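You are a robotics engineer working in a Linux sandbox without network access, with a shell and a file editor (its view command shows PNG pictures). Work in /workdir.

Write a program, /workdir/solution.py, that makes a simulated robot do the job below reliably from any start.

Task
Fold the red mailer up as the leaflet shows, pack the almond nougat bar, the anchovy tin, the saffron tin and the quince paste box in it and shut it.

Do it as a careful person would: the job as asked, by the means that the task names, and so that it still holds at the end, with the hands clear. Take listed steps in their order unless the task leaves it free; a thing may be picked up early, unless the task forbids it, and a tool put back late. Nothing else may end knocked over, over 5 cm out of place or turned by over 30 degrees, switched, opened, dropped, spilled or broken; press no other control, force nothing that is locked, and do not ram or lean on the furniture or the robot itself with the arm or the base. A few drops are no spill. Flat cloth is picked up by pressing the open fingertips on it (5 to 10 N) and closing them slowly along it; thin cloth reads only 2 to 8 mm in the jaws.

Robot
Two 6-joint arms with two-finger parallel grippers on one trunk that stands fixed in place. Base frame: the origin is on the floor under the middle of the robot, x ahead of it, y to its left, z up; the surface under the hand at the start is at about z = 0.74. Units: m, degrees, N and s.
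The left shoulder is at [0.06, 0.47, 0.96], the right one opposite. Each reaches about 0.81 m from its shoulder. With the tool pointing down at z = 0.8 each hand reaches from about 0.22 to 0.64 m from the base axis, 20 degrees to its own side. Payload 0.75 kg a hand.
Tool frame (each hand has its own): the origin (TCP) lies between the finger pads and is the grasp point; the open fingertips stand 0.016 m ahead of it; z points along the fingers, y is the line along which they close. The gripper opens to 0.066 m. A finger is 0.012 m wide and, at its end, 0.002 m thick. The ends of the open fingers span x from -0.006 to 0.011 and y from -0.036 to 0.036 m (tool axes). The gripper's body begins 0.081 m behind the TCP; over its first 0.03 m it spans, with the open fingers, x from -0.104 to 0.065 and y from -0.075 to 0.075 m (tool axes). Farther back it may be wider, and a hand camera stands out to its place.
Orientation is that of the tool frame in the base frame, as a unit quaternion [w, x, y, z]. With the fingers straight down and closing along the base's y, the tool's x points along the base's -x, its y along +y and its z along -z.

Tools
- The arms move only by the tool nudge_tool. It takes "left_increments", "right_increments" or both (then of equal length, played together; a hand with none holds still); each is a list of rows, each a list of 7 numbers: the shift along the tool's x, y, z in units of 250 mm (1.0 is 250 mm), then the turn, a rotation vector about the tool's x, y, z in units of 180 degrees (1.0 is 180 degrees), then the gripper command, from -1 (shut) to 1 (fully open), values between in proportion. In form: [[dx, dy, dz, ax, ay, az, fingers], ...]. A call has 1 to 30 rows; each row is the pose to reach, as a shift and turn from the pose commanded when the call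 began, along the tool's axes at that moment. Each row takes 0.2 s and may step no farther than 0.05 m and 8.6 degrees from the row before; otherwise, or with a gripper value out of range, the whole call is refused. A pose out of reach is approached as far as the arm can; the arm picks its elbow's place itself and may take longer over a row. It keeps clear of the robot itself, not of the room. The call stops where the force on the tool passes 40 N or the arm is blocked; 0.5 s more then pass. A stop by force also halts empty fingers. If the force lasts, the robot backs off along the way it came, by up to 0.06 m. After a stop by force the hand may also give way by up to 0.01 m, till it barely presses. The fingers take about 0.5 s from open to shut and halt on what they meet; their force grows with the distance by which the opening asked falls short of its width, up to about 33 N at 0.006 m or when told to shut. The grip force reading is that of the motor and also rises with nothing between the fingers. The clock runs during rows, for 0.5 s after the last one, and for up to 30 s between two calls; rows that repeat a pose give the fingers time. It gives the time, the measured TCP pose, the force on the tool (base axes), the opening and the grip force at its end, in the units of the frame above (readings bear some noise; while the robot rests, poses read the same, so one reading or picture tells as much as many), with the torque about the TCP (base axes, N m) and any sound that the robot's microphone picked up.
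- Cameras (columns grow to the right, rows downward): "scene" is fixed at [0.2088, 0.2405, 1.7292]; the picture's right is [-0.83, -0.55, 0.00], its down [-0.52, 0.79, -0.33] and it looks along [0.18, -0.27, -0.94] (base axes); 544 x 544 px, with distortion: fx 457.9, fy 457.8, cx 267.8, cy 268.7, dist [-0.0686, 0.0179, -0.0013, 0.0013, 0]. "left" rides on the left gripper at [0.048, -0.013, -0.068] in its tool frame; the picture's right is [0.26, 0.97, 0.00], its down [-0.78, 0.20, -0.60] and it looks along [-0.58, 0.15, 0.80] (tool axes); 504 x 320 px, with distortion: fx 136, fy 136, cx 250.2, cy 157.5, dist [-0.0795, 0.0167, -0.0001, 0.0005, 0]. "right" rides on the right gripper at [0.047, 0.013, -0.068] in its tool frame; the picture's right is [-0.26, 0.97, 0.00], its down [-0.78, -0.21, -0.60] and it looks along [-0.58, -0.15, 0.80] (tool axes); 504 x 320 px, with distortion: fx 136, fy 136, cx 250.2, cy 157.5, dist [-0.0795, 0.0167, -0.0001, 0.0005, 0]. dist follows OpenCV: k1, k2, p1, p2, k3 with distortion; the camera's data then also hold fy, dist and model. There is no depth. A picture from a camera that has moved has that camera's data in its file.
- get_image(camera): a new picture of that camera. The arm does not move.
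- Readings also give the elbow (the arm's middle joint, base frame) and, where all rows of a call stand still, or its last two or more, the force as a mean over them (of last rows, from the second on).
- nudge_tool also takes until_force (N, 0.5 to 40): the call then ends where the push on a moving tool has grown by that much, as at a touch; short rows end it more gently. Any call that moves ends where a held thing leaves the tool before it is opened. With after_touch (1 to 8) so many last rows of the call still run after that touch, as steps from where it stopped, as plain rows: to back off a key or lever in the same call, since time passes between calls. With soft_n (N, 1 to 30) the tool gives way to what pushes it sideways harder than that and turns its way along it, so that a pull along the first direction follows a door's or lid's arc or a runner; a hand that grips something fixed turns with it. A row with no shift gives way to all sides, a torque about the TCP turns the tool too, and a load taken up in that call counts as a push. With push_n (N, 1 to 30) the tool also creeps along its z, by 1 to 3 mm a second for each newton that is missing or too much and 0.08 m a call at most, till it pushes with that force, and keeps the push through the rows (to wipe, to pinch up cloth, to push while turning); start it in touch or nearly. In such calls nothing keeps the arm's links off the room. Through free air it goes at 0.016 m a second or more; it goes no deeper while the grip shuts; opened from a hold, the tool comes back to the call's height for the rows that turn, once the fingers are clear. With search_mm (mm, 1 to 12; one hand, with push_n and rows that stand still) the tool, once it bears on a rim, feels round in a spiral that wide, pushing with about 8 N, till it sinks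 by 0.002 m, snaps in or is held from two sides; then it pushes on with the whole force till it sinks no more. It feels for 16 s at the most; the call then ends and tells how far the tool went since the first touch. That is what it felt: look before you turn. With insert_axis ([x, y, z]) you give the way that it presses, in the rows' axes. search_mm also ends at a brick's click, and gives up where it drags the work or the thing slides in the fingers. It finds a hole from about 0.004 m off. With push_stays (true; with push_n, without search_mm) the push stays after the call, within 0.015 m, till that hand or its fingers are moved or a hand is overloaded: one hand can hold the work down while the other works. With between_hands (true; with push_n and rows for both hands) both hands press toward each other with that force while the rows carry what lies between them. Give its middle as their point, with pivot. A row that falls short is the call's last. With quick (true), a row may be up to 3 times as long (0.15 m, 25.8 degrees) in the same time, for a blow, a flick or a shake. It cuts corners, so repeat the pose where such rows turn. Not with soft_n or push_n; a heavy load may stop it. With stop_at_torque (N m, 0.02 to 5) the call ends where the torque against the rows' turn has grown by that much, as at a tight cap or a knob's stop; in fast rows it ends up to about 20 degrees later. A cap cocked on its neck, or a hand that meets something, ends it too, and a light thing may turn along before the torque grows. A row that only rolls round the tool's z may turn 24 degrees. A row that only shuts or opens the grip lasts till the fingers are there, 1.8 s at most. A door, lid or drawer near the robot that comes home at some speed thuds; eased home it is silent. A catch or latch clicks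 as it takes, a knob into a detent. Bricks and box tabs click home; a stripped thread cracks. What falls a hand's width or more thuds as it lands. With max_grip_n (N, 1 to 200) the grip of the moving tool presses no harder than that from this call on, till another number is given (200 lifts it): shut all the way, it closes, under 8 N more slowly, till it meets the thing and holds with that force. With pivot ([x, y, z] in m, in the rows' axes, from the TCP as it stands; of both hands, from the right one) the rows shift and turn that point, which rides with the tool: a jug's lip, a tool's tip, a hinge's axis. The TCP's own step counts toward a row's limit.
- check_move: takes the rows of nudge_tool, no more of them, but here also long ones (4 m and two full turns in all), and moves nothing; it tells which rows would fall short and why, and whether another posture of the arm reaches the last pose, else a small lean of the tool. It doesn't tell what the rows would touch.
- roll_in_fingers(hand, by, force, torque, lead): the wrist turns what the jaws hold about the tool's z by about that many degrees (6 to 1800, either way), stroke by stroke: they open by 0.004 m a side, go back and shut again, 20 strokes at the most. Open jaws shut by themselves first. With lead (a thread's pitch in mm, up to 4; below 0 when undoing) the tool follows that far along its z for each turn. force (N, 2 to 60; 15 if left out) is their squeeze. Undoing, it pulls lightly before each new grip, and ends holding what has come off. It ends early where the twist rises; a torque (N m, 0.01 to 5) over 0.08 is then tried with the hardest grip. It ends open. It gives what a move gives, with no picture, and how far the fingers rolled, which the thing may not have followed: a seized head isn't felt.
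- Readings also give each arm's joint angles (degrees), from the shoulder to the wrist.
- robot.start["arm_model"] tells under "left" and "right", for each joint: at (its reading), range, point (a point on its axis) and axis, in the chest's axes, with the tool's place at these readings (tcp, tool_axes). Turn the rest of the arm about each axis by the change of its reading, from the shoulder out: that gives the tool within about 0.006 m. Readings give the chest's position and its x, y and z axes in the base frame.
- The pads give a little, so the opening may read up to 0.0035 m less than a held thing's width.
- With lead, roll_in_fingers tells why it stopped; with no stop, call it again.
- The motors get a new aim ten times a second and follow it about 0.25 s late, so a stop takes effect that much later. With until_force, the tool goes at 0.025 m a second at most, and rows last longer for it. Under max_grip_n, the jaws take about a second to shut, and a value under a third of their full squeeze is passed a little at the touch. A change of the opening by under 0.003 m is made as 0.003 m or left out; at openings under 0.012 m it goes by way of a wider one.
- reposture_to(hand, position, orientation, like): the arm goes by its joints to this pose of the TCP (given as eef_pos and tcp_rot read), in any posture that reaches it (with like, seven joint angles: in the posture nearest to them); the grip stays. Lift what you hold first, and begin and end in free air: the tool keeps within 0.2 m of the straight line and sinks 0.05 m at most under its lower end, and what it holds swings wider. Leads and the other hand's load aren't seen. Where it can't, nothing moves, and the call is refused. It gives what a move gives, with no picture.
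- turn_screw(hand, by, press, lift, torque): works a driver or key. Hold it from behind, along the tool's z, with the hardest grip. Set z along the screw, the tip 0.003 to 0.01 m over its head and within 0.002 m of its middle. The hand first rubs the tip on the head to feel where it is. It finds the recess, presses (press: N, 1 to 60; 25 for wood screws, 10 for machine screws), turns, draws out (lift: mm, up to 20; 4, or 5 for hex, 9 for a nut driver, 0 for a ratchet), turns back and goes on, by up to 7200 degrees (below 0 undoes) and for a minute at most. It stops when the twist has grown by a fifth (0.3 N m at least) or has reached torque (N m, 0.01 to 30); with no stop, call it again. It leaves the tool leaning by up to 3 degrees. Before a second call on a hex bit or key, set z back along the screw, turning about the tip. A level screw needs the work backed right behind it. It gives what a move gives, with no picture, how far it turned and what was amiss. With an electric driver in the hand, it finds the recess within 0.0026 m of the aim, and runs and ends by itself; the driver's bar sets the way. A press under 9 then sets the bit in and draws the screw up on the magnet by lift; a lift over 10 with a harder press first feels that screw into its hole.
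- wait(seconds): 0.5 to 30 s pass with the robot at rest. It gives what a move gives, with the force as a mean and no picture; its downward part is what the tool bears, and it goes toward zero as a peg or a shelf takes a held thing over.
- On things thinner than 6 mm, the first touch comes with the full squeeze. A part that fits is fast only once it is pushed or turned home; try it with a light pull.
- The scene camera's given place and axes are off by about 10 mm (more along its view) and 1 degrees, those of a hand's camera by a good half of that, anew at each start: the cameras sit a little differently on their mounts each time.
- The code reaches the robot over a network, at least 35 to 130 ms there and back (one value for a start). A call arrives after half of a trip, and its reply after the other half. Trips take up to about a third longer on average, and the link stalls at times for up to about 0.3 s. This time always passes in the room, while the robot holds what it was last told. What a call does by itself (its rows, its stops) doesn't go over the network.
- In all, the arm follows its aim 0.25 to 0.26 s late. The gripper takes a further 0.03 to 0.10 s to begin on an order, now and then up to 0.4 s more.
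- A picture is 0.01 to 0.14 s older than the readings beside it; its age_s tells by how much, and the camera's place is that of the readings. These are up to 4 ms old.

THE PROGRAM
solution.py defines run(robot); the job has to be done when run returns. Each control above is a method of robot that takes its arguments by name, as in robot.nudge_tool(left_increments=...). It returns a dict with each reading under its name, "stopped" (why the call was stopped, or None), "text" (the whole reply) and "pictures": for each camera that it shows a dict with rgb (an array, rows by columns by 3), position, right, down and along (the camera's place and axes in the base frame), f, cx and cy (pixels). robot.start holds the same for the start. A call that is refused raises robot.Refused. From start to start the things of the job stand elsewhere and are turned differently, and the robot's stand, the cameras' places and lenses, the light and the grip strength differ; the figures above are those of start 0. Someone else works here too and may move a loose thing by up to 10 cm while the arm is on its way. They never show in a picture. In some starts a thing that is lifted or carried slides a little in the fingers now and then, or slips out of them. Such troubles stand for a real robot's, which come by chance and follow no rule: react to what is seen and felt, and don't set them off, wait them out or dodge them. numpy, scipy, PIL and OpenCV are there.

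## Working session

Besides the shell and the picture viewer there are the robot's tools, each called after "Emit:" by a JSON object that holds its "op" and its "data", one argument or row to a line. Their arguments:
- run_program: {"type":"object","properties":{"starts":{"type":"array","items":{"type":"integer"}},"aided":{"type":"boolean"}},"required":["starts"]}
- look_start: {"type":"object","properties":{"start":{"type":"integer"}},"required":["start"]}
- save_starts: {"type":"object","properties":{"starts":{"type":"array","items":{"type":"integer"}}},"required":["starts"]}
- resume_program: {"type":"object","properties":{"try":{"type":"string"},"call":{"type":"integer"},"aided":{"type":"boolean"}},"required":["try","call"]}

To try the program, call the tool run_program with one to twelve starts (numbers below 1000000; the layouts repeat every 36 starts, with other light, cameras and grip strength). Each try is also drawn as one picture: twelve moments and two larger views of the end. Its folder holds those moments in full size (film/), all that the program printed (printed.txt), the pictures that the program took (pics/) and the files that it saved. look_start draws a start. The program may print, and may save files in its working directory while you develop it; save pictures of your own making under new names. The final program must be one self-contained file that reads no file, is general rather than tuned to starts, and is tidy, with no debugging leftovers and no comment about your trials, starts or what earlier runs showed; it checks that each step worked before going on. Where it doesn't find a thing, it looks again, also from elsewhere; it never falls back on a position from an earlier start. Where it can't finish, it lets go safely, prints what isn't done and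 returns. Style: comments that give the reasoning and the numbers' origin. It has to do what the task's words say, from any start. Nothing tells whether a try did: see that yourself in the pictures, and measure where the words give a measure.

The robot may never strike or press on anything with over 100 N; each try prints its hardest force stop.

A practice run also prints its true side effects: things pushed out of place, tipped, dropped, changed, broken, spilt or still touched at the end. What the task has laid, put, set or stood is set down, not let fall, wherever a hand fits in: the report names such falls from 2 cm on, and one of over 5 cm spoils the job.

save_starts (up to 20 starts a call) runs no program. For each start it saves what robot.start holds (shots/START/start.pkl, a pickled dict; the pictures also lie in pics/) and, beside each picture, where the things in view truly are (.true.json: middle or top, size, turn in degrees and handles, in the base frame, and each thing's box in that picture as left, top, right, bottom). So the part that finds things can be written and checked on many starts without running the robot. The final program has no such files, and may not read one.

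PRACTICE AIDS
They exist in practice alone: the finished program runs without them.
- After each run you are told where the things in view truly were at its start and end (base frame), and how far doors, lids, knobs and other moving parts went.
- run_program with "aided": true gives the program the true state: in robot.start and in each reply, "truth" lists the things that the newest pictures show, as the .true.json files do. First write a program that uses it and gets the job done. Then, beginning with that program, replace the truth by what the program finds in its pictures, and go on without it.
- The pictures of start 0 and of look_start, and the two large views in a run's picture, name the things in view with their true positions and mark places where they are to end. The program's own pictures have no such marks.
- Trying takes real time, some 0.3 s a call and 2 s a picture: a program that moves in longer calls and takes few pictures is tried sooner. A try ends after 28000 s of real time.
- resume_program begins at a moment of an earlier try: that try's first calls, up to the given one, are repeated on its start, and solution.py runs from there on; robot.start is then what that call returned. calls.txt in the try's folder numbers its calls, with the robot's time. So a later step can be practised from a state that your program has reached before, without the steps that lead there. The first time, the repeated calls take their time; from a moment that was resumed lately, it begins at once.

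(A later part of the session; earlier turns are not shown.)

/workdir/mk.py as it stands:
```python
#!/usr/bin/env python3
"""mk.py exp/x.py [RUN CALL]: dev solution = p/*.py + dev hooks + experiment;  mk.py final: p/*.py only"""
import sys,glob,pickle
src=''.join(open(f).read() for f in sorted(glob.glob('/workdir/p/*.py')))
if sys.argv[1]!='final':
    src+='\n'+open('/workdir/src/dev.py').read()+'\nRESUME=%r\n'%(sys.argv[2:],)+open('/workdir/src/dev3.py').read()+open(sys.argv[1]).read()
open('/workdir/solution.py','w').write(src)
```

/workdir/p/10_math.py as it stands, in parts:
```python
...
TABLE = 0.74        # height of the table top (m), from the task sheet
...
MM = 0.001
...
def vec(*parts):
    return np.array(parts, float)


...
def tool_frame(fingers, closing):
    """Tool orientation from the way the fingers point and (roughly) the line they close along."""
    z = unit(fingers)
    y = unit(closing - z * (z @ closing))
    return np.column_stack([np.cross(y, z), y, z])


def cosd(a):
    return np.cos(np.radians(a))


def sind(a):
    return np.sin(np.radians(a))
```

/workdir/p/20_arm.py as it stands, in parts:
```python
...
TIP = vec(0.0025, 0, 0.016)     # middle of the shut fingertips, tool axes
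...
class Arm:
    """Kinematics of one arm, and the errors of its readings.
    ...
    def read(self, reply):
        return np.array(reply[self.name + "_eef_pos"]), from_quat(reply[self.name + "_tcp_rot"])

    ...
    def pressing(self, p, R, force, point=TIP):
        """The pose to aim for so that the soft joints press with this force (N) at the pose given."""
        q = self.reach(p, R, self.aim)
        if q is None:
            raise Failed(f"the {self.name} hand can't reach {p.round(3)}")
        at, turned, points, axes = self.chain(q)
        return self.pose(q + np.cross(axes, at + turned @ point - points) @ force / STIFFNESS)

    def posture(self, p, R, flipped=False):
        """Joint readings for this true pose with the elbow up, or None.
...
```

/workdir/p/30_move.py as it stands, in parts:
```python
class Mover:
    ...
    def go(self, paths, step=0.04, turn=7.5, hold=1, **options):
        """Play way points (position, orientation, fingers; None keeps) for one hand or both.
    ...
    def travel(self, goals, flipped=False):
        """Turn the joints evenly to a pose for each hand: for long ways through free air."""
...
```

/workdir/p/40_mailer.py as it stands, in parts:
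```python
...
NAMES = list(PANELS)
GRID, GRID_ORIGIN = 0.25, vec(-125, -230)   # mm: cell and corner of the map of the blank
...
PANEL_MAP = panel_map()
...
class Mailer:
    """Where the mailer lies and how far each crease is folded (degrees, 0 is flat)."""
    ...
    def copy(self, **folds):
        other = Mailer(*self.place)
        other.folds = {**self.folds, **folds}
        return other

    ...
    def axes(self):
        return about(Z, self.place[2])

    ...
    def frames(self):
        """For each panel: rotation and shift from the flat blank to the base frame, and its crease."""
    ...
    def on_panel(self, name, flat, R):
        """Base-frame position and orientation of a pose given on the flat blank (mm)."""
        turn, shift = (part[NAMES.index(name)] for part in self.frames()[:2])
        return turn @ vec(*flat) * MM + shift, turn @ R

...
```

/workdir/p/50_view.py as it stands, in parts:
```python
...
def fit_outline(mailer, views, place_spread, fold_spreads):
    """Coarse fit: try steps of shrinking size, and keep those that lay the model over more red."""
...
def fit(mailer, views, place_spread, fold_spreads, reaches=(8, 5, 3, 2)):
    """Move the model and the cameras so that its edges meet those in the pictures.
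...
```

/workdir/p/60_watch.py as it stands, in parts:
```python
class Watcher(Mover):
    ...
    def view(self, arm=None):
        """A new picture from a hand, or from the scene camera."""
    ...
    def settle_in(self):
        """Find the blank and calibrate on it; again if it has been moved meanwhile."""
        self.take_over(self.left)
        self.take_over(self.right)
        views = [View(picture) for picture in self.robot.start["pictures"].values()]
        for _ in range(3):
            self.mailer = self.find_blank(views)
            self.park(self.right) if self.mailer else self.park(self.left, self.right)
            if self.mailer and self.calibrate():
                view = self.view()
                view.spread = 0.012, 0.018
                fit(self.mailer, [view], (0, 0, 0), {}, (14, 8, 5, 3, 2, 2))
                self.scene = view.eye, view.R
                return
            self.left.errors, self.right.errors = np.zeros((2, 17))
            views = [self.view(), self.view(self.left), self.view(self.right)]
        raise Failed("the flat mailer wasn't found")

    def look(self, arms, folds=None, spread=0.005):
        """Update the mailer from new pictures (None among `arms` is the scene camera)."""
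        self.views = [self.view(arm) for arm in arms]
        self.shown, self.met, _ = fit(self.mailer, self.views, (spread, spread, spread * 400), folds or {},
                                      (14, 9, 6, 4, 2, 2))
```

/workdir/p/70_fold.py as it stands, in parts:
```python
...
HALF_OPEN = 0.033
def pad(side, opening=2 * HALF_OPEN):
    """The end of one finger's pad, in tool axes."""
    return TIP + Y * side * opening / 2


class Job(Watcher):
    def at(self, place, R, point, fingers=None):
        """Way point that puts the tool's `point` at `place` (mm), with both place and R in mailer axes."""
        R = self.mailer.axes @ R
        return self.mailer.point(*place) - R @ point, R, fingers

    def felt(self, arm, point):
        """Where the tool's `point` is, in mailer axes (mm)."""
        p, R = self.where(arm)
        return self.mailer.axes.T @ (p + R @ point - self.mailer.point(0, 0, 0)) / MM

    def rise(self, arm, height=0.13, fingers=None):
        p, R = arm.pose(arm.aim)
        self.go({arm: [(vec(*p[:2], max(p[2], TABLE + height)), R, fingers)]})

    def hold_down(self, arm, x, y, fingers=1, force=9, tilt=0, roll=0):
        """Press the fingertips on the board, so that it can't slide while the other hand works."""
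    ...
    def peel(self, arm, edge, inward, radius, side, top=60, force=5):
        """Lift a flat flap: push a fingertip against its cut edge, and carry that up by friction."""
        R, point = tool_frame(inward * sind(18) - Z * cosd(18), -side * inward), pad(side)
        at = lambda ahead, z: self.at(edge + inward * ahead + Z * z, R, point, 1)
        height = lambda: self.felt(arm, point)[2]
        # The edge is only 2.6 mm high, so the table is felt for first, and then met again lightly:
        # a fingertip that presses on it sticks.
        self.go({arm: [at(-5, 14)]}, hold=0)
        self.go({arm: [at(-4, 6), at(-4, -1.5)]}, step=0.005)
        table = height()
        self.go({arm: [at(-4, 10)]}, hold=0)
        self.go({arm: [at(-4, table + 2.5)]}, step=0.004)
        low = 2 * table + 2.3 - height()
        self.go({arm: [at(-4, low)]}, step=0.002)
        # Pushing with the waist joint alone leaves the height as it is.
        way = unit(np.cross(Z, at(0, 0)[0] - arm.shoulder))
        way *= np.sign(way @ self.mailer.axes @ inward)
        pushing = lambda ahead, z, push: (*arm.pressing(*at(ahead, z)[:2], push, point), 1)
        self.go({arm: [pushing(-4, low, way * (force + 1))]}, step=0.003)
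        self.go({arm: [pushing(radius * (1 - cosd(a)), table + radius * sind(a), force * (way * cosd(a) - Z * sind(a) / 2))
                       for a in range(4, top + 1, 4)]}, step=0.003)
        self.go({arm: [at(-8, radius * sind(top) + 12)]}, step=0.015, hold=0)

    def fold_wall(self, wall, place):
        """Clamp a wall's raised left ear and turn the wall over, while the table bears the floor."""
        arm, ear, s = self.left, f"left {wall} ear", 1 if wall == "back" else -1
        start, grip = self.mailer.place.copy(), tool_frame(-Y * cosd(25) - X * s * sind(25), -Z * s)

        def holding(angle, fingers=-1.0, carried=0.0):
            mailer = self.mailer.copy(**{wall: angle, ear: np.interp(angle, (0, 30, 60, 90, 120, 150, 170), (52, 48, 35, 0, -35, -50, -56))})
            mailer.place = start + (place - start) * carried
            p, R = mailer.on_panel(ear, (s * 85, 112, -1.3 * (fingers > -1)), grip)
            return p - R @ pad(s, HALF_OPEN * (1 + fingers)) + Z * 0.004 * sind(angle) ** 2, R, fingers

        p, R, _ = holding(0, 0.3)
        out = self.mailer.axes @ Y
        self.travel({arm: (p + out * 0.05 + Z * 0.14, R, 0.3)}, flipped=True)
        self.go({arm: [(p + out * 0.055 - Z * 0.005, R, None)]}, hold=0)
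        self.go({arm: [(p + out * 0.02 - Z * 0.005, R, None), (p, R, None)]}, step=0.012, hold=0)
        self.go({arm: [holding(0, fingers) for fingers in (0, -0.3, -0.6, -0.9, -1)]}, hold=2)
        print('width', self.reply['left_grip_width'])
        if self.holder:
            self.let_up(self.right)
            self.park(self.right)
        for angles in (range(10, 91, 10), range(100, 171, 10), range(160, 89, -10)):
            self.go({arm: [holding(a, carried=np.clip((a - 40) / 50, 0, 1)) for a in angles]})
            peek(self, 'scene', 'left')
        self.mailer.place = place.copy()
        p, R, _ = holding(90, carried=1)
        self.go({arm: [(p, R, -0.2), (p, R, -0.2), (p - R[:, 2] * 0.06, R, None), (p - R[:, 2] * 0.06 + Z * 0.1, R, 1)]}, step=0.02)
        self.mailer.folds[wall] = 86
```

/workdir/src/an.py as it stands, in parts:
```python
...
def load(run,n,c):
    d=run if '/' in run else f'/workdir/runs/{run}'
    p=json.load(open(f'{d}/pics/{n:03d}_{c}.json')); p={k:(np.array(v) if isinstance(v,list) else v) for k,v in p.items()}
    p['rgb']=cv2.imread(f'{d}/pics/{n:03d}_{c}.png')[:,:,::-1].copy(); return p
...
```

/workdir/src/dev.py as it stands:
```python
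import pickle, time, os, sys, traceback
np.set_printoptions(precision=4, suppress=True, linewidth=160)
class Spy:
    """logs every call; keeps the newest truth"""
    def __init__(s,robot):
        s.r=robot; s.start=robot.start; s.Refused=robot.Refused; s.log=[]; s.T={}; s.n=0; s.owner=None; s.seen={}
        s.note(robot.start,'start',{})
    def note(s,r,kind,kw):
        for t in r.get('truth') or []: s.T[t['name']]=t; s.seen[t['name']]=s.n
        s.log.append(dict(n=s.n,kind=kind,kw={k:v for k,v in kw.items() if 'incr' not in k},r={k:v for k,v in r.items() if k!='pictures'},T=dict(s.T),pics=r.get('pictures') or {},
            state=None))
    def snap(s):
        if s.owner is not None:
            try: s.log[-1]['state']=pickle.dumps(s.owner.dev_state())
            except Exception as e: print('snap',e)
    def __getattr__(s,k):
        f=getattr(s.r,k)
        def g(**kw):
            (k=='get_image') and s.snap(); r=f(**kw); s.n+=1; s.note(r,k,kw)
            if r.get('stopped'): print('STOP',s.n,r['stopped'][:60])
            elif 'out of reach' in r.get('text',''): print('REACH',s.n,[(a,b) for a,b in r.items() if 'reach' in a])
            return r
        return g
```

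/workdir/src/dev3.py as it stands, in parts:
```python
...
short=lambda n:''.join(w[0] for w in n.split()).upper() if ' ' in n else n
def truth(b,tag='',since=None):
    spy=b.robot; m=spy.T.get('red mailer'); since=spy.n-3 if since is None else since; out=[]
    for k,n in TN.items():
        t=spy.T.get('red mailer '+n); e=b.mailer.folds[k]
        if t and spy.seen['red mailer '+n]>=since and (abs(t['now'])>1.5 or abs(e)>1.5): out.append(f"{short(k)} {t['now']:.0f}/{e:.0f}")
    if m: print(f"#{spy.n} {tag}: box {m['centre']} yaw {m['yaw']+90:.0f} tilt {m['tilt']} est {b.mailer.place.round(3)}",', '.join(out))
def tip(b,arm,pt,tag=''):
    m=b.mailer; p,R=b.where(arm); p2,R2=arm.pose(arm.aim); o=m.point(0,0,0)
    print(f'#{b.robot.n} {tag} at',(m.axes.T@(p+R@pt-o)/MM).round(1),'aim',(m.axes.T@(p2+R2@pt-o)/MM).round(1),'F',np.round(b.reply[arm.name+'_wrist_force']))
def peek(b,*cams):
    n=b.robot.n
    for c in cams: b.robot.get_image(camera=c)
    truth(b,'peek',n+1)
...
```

View /workdir/v/a.png

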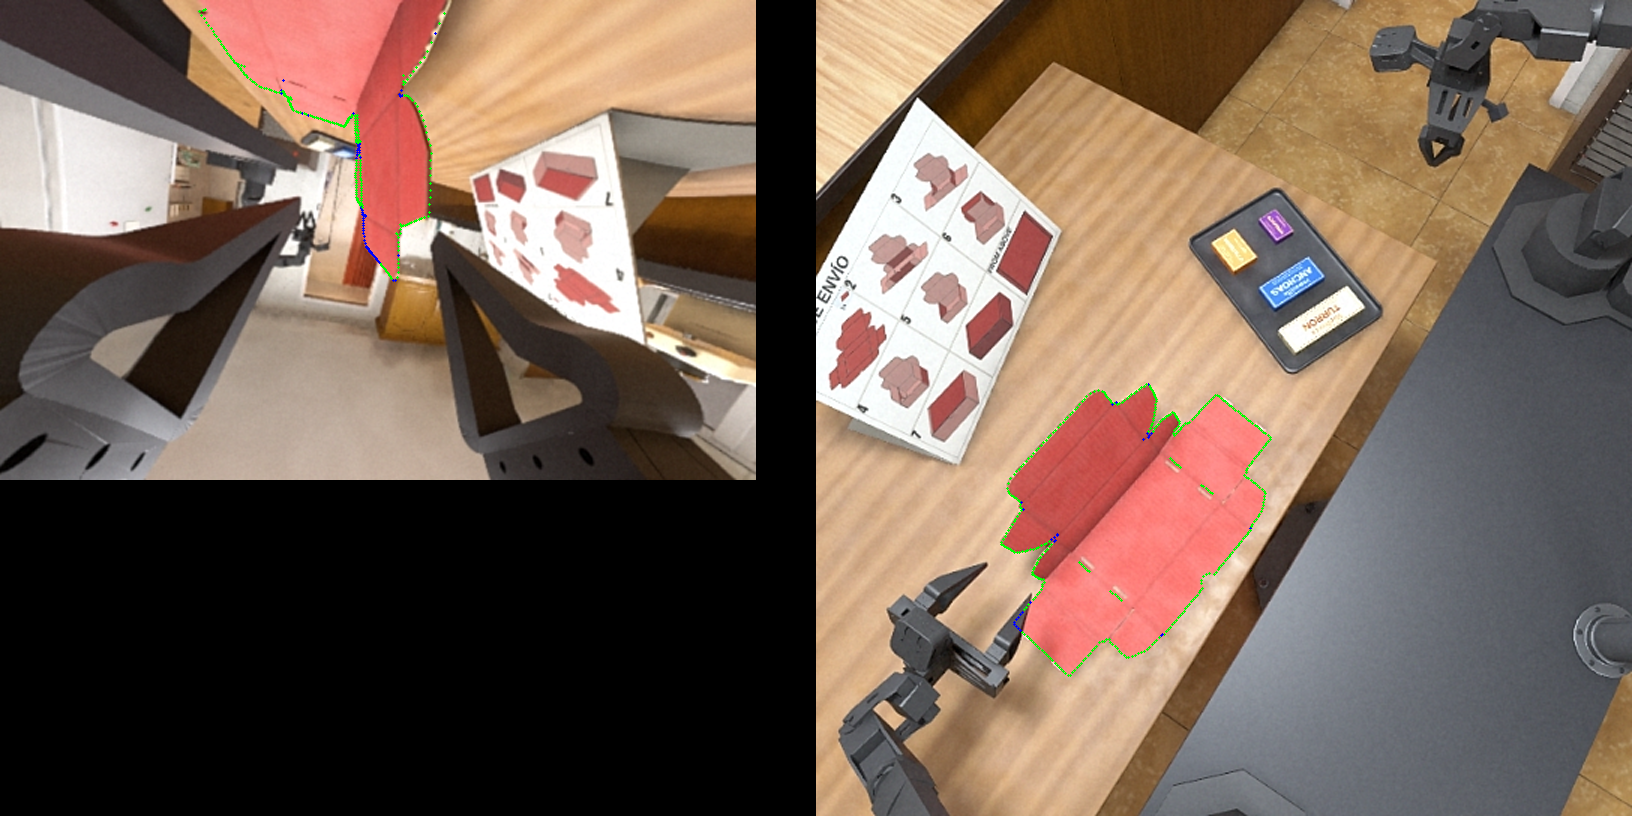

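```bash
cd /workdir && python3 - <<'E'
s=open('p/60_watch.py').read()
a=s.index("    def look(")
s=s[:a]+'''    def look(self, arms, folds=None, moved=0.005):
        """Update the mailer from new pictures (None among `arms` is the scene camera).

        `folds` and `moved` tell how far creases (degrees) and the place (m) may be from the model's."""
        folds = {**{name: 3 for name, angle in self.mailer.folds.items() if abs(angle) > 3}, **(folds or {})}
        self.views = [self.view(arm) for arm in arms]
        fit_outline(self.mailer, self.views, (moved, moved, moved * 400), folds)
        self.shown, self.met, _ = fit(self.mailer, self.views, (0.004, 0.004, 2), {name: max(3, spread / 2) for name, spread in folds.items()},
                                      (9, 6, 4, 2, 2))
'''
open('p/60_watch.py','w').write(s)
s=open('p/70_fold.py').read()
s=s.replace("self.go({arm: [at(-4, 6), at(-4, -1.5)]}, step=0.005)","self.go({arm: [at(-4, 6), at(-4, -0.8)]}, step=0.005)").replace("low = 2 * table + 2.3 - height()","low = 2 * table + 2.9 - height()")
s=s.replace("        self.go({arm: [pushing(-4, low, way * (force + 1))]}, step=0.003)\n","""        for _ in range(3):
            self.go({arm: [pushing(-4, low, way * (force + 1))]}, step=0.003)
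            tip(self, arm, point, f'pushed table {table:.1f}')
            if (self.felt(arm, point) - edge) @ inward > -1.2:
                break
            low += 0.4
""")
a=s.index("        def holding("); b=s.index("        p, R, _ = holding(0, 0.3)")
s=s[:a]+'''        def holding(angle, fingers=-1.0, carried=0.0, press=0.0):
            mailer = self.mailer.copy(**{wall: angle, ear: np.interp(angle, (0, 30, 60, 90, 120, 150, 170), (52, 48, 35, 0, -33, -45, -50))})
            mailer.place = start + (place - start) * carried
            p, R = mailer.on_panel(ear, (s * 87, 112, -1.3 * (fingers > -1)), grip)
            p = p - R @ pad(s, HALF_OPEN * (1 + fingers)) + Z * 0.003 * sind(angle) ** 2
            return (*arm.pressing(p, R, -Z * press, -TIP), fingers) if press else (p, R, fingers)

'''+s[b:]
a=s.index("        for angles in (range(10, 91"); 
s=s[:a]+'''        self.go({arm: [holding(a, carried=np.clip((a - 40) / 50, 0, 1)) for a in range(10, 121, 10)]}, hold=0)
        self.go({arm: [holding(a, carried=1, press=(a - 120) * 0.35) for a in range(130, 171, 10)]})
        peek(self, 'left','scene'); print(self.reply['left_grip_width'], self.reply['left_wrist_force'])
        self.go({arm: [holding(a, carried=1) for a in range(160, 109, -10)]}, hold=0)
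        self.mailer.place = place.copy()
        p, R, _ = holding(110, carried=1)
        self.go({arm: [(p, R, -0.7), (p, R, -0.4), (p - R[:, 2] * 0.06, R, None), (p - R[:, 2] * 0.06 + Z * 0.1, R, 1)]}, step=0.015)
        self.mailer.folds.update({wall: 82, ear: -15})
        self.look([arm, None], {wall: 10, ear: 20}, 0.02)

    def fold_ear(self, wall, ear):
        """Sweep an ear round with the shut fingertips, far enough that it springs back to about square."""
        arm, s = self.left, 1 if wall == "back" else -1
        R = self.mailer.axes @ tool_frame(vec(0.3, -0.85, -1), Y)
        def behind(angle, up=0.0):
            p = self.mailer.copy(**{ear: angle}).on_panel(ear, (s * 84, 135, -7), R)[0]
            return p - R @ TIP + Z * up, R, -1
        first = self.mailer.folds[ear] - 35
        p = behind(first)[0]
        self.travel({arm: (p - R[:, 2] * 0.07 + Z * 0.04, R, -1)})
        self.go({arm: [(p - R[:, 2] * 0.05, R, None), behind(first)]}, step=0.02, hold=0)
        self.go({arm: [behind(a) for a in np.linspace(first, 150, 14)]})
        peek(self, 'left')
        self.go({arm: [behind(a) for a in (130, 110, 90, 70)] + [behind(60, 0.04), (behind(60, 0.10)[0] + self.mailer.axes @ Y * 0.05, R, 1)]})
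        self.mailer.folds[ear] = 75
        self.look([arm], {ear: 20})
'''
open('p/70_fold.py','w').write(s)
E
cat > exp/f6.py <<'E'
def main(b):
    L,Rr=b.left,b.right; b.holder=True
    b.look([L,None],{'back':12,'left back ear':20},.02); truth(b)
    b.hold_down(Rr,-10,-150); tip(b,Rr,TIP,'hold')
    b.travel({L:b.at(vec(-80,160,130),tool_frame(-Z-Y*.3,Y),pad(1),1)})
    b.go({L:[b.at(vec(-80,160,40),tool_frame(-Z-Y*.3,Y),pad(1))]}); b.look([L]); truth(b)
    b.peel(L,vec(-80,149.7,0),-Y,55,1); b.rise(L,.16); b.mailer.folds['left front ear']=25; b.look([L],{'left front ear':20}); truth(b)
    b.fold_wall('front',vec(.40,.17,0)); truth(b)
E
python3 mk.py exp/f6.py 021_start0 85
```

```text
(no output)
```

Emit:
{"op": "resume_program", "data": {
  "try": "021_start0",
  "call": 85,
  "aided": true
}}

```text
start 0: the program ran to its end; ended at 220 s after 37 calls; force stops 1, the hardest at 51 N; side effects: none; picture: runs/022_start0/film.png
truly, at the start (base frame, m): red mailer middle [0.35, 0.148, 0.741], turned -80.0 degrees; almond nougat bar middle [0.328, -0.225, 0.752], turned 67.0 degrees; red mailer inside top [0.354, 0.149, 0.743], turned -80.0 degrees; anchovy tin middle [0.4, -0.255, 0.752], turned 67.0 degrees; saffron tin middle [0.476, -0.333, 0.752], turned 157.0 degrees; quince paste box middle [0.508, -0.255, 0.752], turned 157.0 degrees; red mailer right outer wall middle [0.372, 0.023, 0.741], turned to -0.0 degrees (shut 90.0, open 0.0); red mailer right front ear middle [0.286, 0.014, 0.741], turned to -0.0 degrees (shut 90.0, open 0.0); red mailer right wall top middle [0.378, -0.009, 0.741], turned to 0.0 degrees (shut 90.0, open 0.0); red mailer front wall middle [0.264, 0.133, 0.741], turned to 0.0 degrees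 (shut 90.0, open 0.0); red mailer right back ear middle [0.457, 0.044, 0.741], turned to 0.0 degrees (shut 90.0, open 0.0); red mailer right inner wall middle [0.384, -0.04, 0.741], turned to 0.0 degrees (shut 90.0, open 0.0); red mailer back wall middle [0.437, 0.164, 0.741], turned to -0.0 degrees (shut 90.0, open 0.0); black treats tray middle [0.418, -0.263, 0.746], turned 67.0 degrees; red mailer left outer wall middle [0.328, 0.274, 0.741], turned to -0.0 degrees (shut 90.0, open 0.0); red mailer right lid wing middle [0.542, 0.072, 0.741], turned to 0.0 degrees (shut 90.0, open 0.0)
truly, at the end (base frame, m): red mailer middle [0.377, 0.188, 0.741], turned -98.0 degrees; almond nougat bar middle [0.328, -0.225, 0.752], turned 67.0 degrees; red mailer inside top [0.381, 0.188, 0.743], turned -98.0 degrees; anchovy tin middle [0.4, -0.255, 0.752], turned 67.0 degrees; saffron tin middle [0.476, -0.333, 0.752], turned 157.0 degrees; quince paste box middle [0.508, -0.255, 0.752], turned 157.0 degrees; red mailer left front ear middle [0.307, 0.317, 0.755], turned to 29.5 degrees (shut 90.0, open 0.0); red mailer left wall top middle [0.399, 0.347, 0.742], turned to 0.5 degrees (shut 90.0, open 0.0); red mailer left outer wall middle [0.394, 0.315, 0.742], turned to 0.0 degrees (shut 90.0, open 0.0); red mailer left inner wall middle [0.403, 0.378, 0.742], turned to 1.0 degrees (shut 90.0, open 0.0); red mailer left lid wing middle [0.5, 0.281, 0.847], turned to -0.6 degrees (shut 90.0, open 0.0); red mailer left back ear middle [0.465, 0.298, 0.766], turned to -2.9 degrees (shut 90.0, open 0.0); red mailer front wall middle [0.29, 0.2, 0.742], turned to 0.3 degrees (shut 90.0, open 0.0); red mailer lid middle [0.484, 0.174, 0.846], turned to 0.1 degrees (shut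 90.0, open 0.0); red mailer back wall middle [0.448, 0.179, 0.768], turned to 64.7 degrees (shut 90.0, open 0.0); red mailer tuck flap middle [0.519, 0.169, 0.921], turned to -0.0 degrees (shut 90.0, open 0.0)
truly, parts that move: red mailer right outer wall turns from 90 (shut) to 0 (open) degrees: -0 at the start, -0 to 0.4 on the way, 0 at the end; red mailer right front ear turns from 90 (shut) to 0 (open) degrees: -0 at the start, -0 to 1.3 on the way, 1.3 at the end; red mailer right wall top turns from 90 (shut) to 0 (open) degrees: 0 at the start, -0.1 to 1.2 on the way, -0 at the end; red mailer front wall turns from 90 (shut) to 0 (open) degrees: 0 at the start, 0 to 1.3 on the way, 0.3 at the end; red mailer right back ear turns from 90 (shut) to 0 (open) degrees: 0 at the start, -6.8 to 0.8 on the way, -6.8 at the end; red mailer right inner wall turns from 90 (shut) to 0 (open) degrees: 0 at the start, 0 to 1.3 on the way, 0 at the end; red mailer back wall turns from 90 (shut) to 0 (open) degrees: -0 at the start, -0 to 146.3 on the way, 64.7 at the end; red mailer left outer wall turns from 90 (shut) to 0 (open) degrees: -0 at the start, -0 to 1.3 on the way, 0 at the end
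#87 : box [0.377, 0.187, 0.741] yaw -7 tilt 0 est [ 0.383  0.186 -7.851] back 74/74, LBE -3/-3
#90 hold at [ -13.  -146.7    3.6] aim [ -12.1 -154.5  -14.6] F [ -6. -11.  16.]
#94 : box [0.377, 0.189, 0.741] yaw -7 tilt 0 est [ 0.384  0.188 -7.813] back 74/74, RBE -7/0
#100 pushed table 1.7 at [-86.7 148.9   1.7] aim [-90.2 141.7   1.7] F [2. 5. 2.]
#105 : box [0.376, 0.189, 0.742] yaw -7 tilt 0 est [ 0.383  0.188 -7.113] back 74/73, LFE 30/28, RBE -7/0
REACH 108 [('left hand out of reach, approached as far as the arm can', "row 3 (row 3: the arm would meet the robot's body; short by 0.02 m and 0.0 degrees)")]
REACH 109 [('left hand out of reach, approached as far as the arm can', "row 1 (row 1: the arm would meet the robot's body; short by 0.013 m and 1.0 degrees)")]
REACH 110 [('left hand out of reach, approached as far as the arm can', "row 1 (row 1: the arm would meet the robot's body; short by 0.039 m and 1.0 degrees)")]
width 0.033
STOP 114 stopped in row 3 (left hand): the force on the tool passed i
#118 peek: box [0.377, 0.188, 0.741] yaw -8 tilt 0 est [ 0.383  0.188 -7.113] back 65/73, LFE 30/28, LBE -3/-3
0.0 [-6.8, 1.6, 3.9]
#122 : box [0.377, 0.188, 0.741] yaw -8 tilt 0 est [ 0.382  0.187 -8.525] front 0/5, back 65/65, LFE 30/1, LBE -3/-3
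real 288
```

```bash
cd /workdir && cat > src/col.py <<'E'
# offline clearance of the gripper against the mailer's panels (mm)
def _box(x,y,z,d=6):
    g=np.stack(np.meshgrid(*[np.linspace(a,b,max(2,int(abs(b-a)/d)+1)) for a,b in(x,y,z)],indexing='ij'),-1)
    m=np.ones(g.shape[:3],bool); m[1:-1,1:-1,1:-1]=False; return g[m]
def parts(f,hand=1):
    g=33*(1+f)/2; P={}
    for s in(1,-1):
        pts=[]
        for z in np.arange(16,-70,-3.):
            k=min(1,(16-z)/55); pts.append(_box((-2.5-23.5*k,7.5+22.5*k),(s*g,s*(g+2+26*k)),(z,z),4))
        P['f+' if s>0 else 'f-']=np.vstack(pts)
    P['rail']=_box((-25,25),(-78,78),(-69,-94)); P['cube']=_box((25,65),(-13*hand-12,-13*hand+12),(-58,-95))
    P['wrist']=_box((-30,30),(-40,40),(-94,-210)); P['d405']=np.vstack([_box((-104,-55),(-25,25),(-81,-135)),_box((-60,0),(-15,15),(-110,-150))])
    return P
_D=[ndimage.distance_transform_edt(np.pad(PANEL_MAP[::4,::4]!=i+1,100,constant_values=True)) for i in range(len(NAMES))]
def gaps(m,p,R,f,skip=(),hand=1,limit=12):
    out={}; Rs,ts=m.frames()[:2]
    for k,pts in parts(f,hand).items():
        W=pts*MM@R.T+p; z=(W[:,2].min()-TABLE)/MM
        if z<limit: out[k,'table']=z
        for i,n in enumerate(NAMES):
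            if (k[0]=='f' and n in skip): continue
            Lc=(W-ts[i])@Rs[i]/MM; c=np.round(Lc[:,:2]-GRID_ORIGIN+100).astype(int).clip(0,np.array(_D[i].shape)-1); d2=_D[i][c[:,0],c[:,1]]
            d=np.hypot(d2,Lc[:,2]).min()-1.3; ins=Lc[d2==0,2]
            if len(ins) and ins.min()<0<ins.max(): d=-min(-ins.min(),ins.max())-1.3
            if d<limit and not(abs(Rs[i][2,2])>.999 and ts[i][2]<TABLE+.003): out[k,short(n)]=d
    return ' '.join(f'{a}/{b}:{v:.0f}' for (a,b),v in out.items())
ARM={h:Arm(pickle.load(open('/workdir/shots/0/start.pkl','rb')),h) for h in('left','right')}
def qs(h,p,R,fl=False):
    q=ARM[h].posture(p,R,fl); return None if q is None else np.degrees(q).round().astype(int).tolist()
def minx(p,R,f=1): W=np.vstack(list(parts(f).values()))*MM@R.T+p; W=W[W[:,2]<.87]; return round(W[:,0].min(),3)
E
echo "exec(open('/workdir/src/col.py').read())" >> src/a2.py
cat > /tmp/t.py <<'E'
exec(open('/workdir/src/a2.py').read())
s=-1; ear='left front ear'
for d,es in((25,(52,48,35,0,-33,-45,-50)),(20,(52,48,35,0,-30,-38,-40))):
  grip=tool_frame(-Y*cosd(d)-X*s*sind(d),-Z*s)
  for w in(0,30,60,90,120,135,150,165):
    m=Mailer(.41,.17,-20).copy(**{'back':82,'left back ear':-10,'front':w,ear:np.interp(w,(0,30,60,90,120,150,170),es)})
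    p,R=m.on_panel(ear,(s*87,112,0),grip); p=p-R@TIP
    print(d,w,qs('left',p,R,True),minx(p,R),gaps(m,p,R,-.95,(ear,),limit=20))
m=Mailer(.383,.188,-7).copy(**{'back':74,ear:52}); p,R=m.on_panel(ear,(s*87,112,0),tool_frame(-Y*cosd(25)-X*s*sind(25),-Z*s)); print('failed case',minx(p-R@TIP,R),minx(p-R@TIP+m.axes@Y*.055,R))
for e,wall in(('left back ear',1),('left front ear',-1)):
  for a in(-40,-20,0,45,90,120,150):
    m=Mailer(.41,.17,-20).copy(**{'back':82,'front':82,e:a}); R=m.axes@tool_frame(vec(.3,-.85,-1),Y); p=m.on_panel(e,(wall*84,135,-7),R)[0]-R@TIP
    m.folds[e]=max(a,0); print(e,a,qs('left',p,R),gaps(m,p,R,-1))
E
python3 /tmp/t.py
```

```text
25 0 [6, 27, 140, -81, -41, -100] 0.226 f+/table:14 f-/table:11 rail/table:18
25 30 [8, 29, 120, -130, -51, -31] 0.285 f+/front:14 f-/front:15
25 60 [6, 42, 100, -137, -76, 1] 0.363 f+/front:15 f-/front:15
25 90 [-1, 46, 106, -120, -78, 27] 0.342 f+/front:15 f-/front:15 cube/table:4
25 120 [2, 34, 119, -111, -58, 63] 0.323 f+/front:15 f-/front:14
25 135 [5, 34, 114, -122, -57, 90] 0.343 f+/front:14 f-/front:14
25 150 [8, 36, 106, -135, -60, 116] 0.365 f+/front:14 f-/front:14 d405/LW:11
25 165 [11, 42, 94, -144, -71, 136] 0.384 f+/table:19 f+/front:14 f-/front:14 d405/LW:-17
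20 0 [6, 27, 136, -93, -40, -88] 0.237 f+/table:14 f-/table:12
20 30 [8, 31, 115, -134, -57, -28] 0.296 f+/front:15 f-/front:15
20 60 [5, 45, 96, -137, -82, 1] 0.367 f+/front:15 f-/front:15 cube/table:17
20 90 [-2, 49, 104, -118, -82, 25] 0.344 f+/front:15 f-/front:15 cube/table:-4
20 120 [0, 38, 118, -108, -63, 58] 0.324 f+/front:15 f-/front:15
20 135 [2, 37, 113, -117, -61, 82] 0.344 f+/front:15 f-/front:15
20 150 [5, 39, 106, -128, -64, 105] 0.366 f+/front:15 f-/front:15
20 165 [7, 45, 95, -136, -73, 125] 0.384 f+/table:17 f+/front:15 f-/table:20 f-/front:15 rail/table:17 d405/LW:1
failed case 0.155 0.162
left back ear -40 [9, 47, 83, 53, 56, -51] f+/LBE:0 f-/LBE:-2 rail/LW:-16
left back ear -20 [7, 46, 86, 53, 56, -53] f+/LBE:-6 f-/LBE:-8 rail/LW:-2
left back ear 0 [7, 44, 90, 54, 56, -55] f+/LBE:-13 f-/LBE:-14 rail/LW:12
left back ear 45 [6, 40, 99, 56, 53, -59] f+/LBE:2 f-/LBE:-5
left back ear 90 [9, 37, 104, 60, 50, -61] f+/LBE:6 f-/LBE:4 d405/LW:8
left back ear 120 [12, 36, 105, 61, 48, -60] f+/LBE:3 f-/LBE:2 d405/LW:-25
left back ear 150 [15, 38, 102, 62, 48, -58] f+/LBE:2 f-/LBE:1 d405/LW:-44
left front ear -40 [2, 27, 130, 68, 46, -83] 
left front ear -20 [1, 28, 127, 65, 47, -81] f+/LFE:7 f-/LFE:8
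left front ear 0 [1, 29, 124, 63, 48, -78] f+/LFE:-4 f-/LFE:-4
left front ear 45 [4, 31, 118, 62, 49, -72] f+/LFE:2 f-/LFE:1
left front ear 90 [8, 32, 115, 64, 48, -69] f+/LFE:6 f-/LFE:4
left front ear 120 [11, 31, 117, 66, 46, -69] f+/LFE:3 f-/front:10 f-/LFE:0
left front ear 150 [14, 30, 120, 70, 44, -71] f+/front:-4 f+/LFE:-4 f-/front:-4 f-/LFE:-9
```

```bash
cd /workdir && ls && wc -l p/*.py src/*.py exp/*.py && cat mk.py
```

```text
dry.py
exp
mk.py
p
pics
pv.py
runs
shots
solution.py
src
start0
v
   65 p/10_math.py
  128 p/20_arm.py
   99 p/30_move.py
  142 p/40_mailer.py
  156 p/50_view.py
  135 p/60_watch.py
  119 p/70_fold.py
   34 src/a2.py
   34 src/an.py
   31 src/col.py
   23 src/dev.py
   48 src/dev2.py
   47 src/dev3.py
  103 src/devlib.py
   39 src/vis0.py
   30 exp/c1.py
   12 exp/e1.py
    9 exp/e2.py
   14 exp/e3.py
   13 exp/e4.py
   11 exp/e5.py
   11 exp/e6.py
   10 exp/e7.py
   14 exp/f1.py
   17 exp/f2.py
   16 exp/f3.py
   13 exp/f4.py
    8 exp/f5.py
    8 exp/f6.py
 1389 total
#!/usr/bin/env python3
"""mk.py exp/x.py [RUN CALL]: dev solution = p/*.py + dev hooks + experiment;  mk.py final: p/*.py only"""
import sys,glob,pickle
src=''.join(open(f).read() for f in sorted(glob.glob('/workdir/p/*.py')))
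if sys.argv[1]!='final':
    src+='\n'+open('/workdir/src/dev.py').read()+'\nRESUME=%r\n'%(sys.argv[2:],)+open('/workdir/src/dev3.py').read()+open(sys.argv[1]).read()
open('/workdir/solution.py','w').write(src)
```

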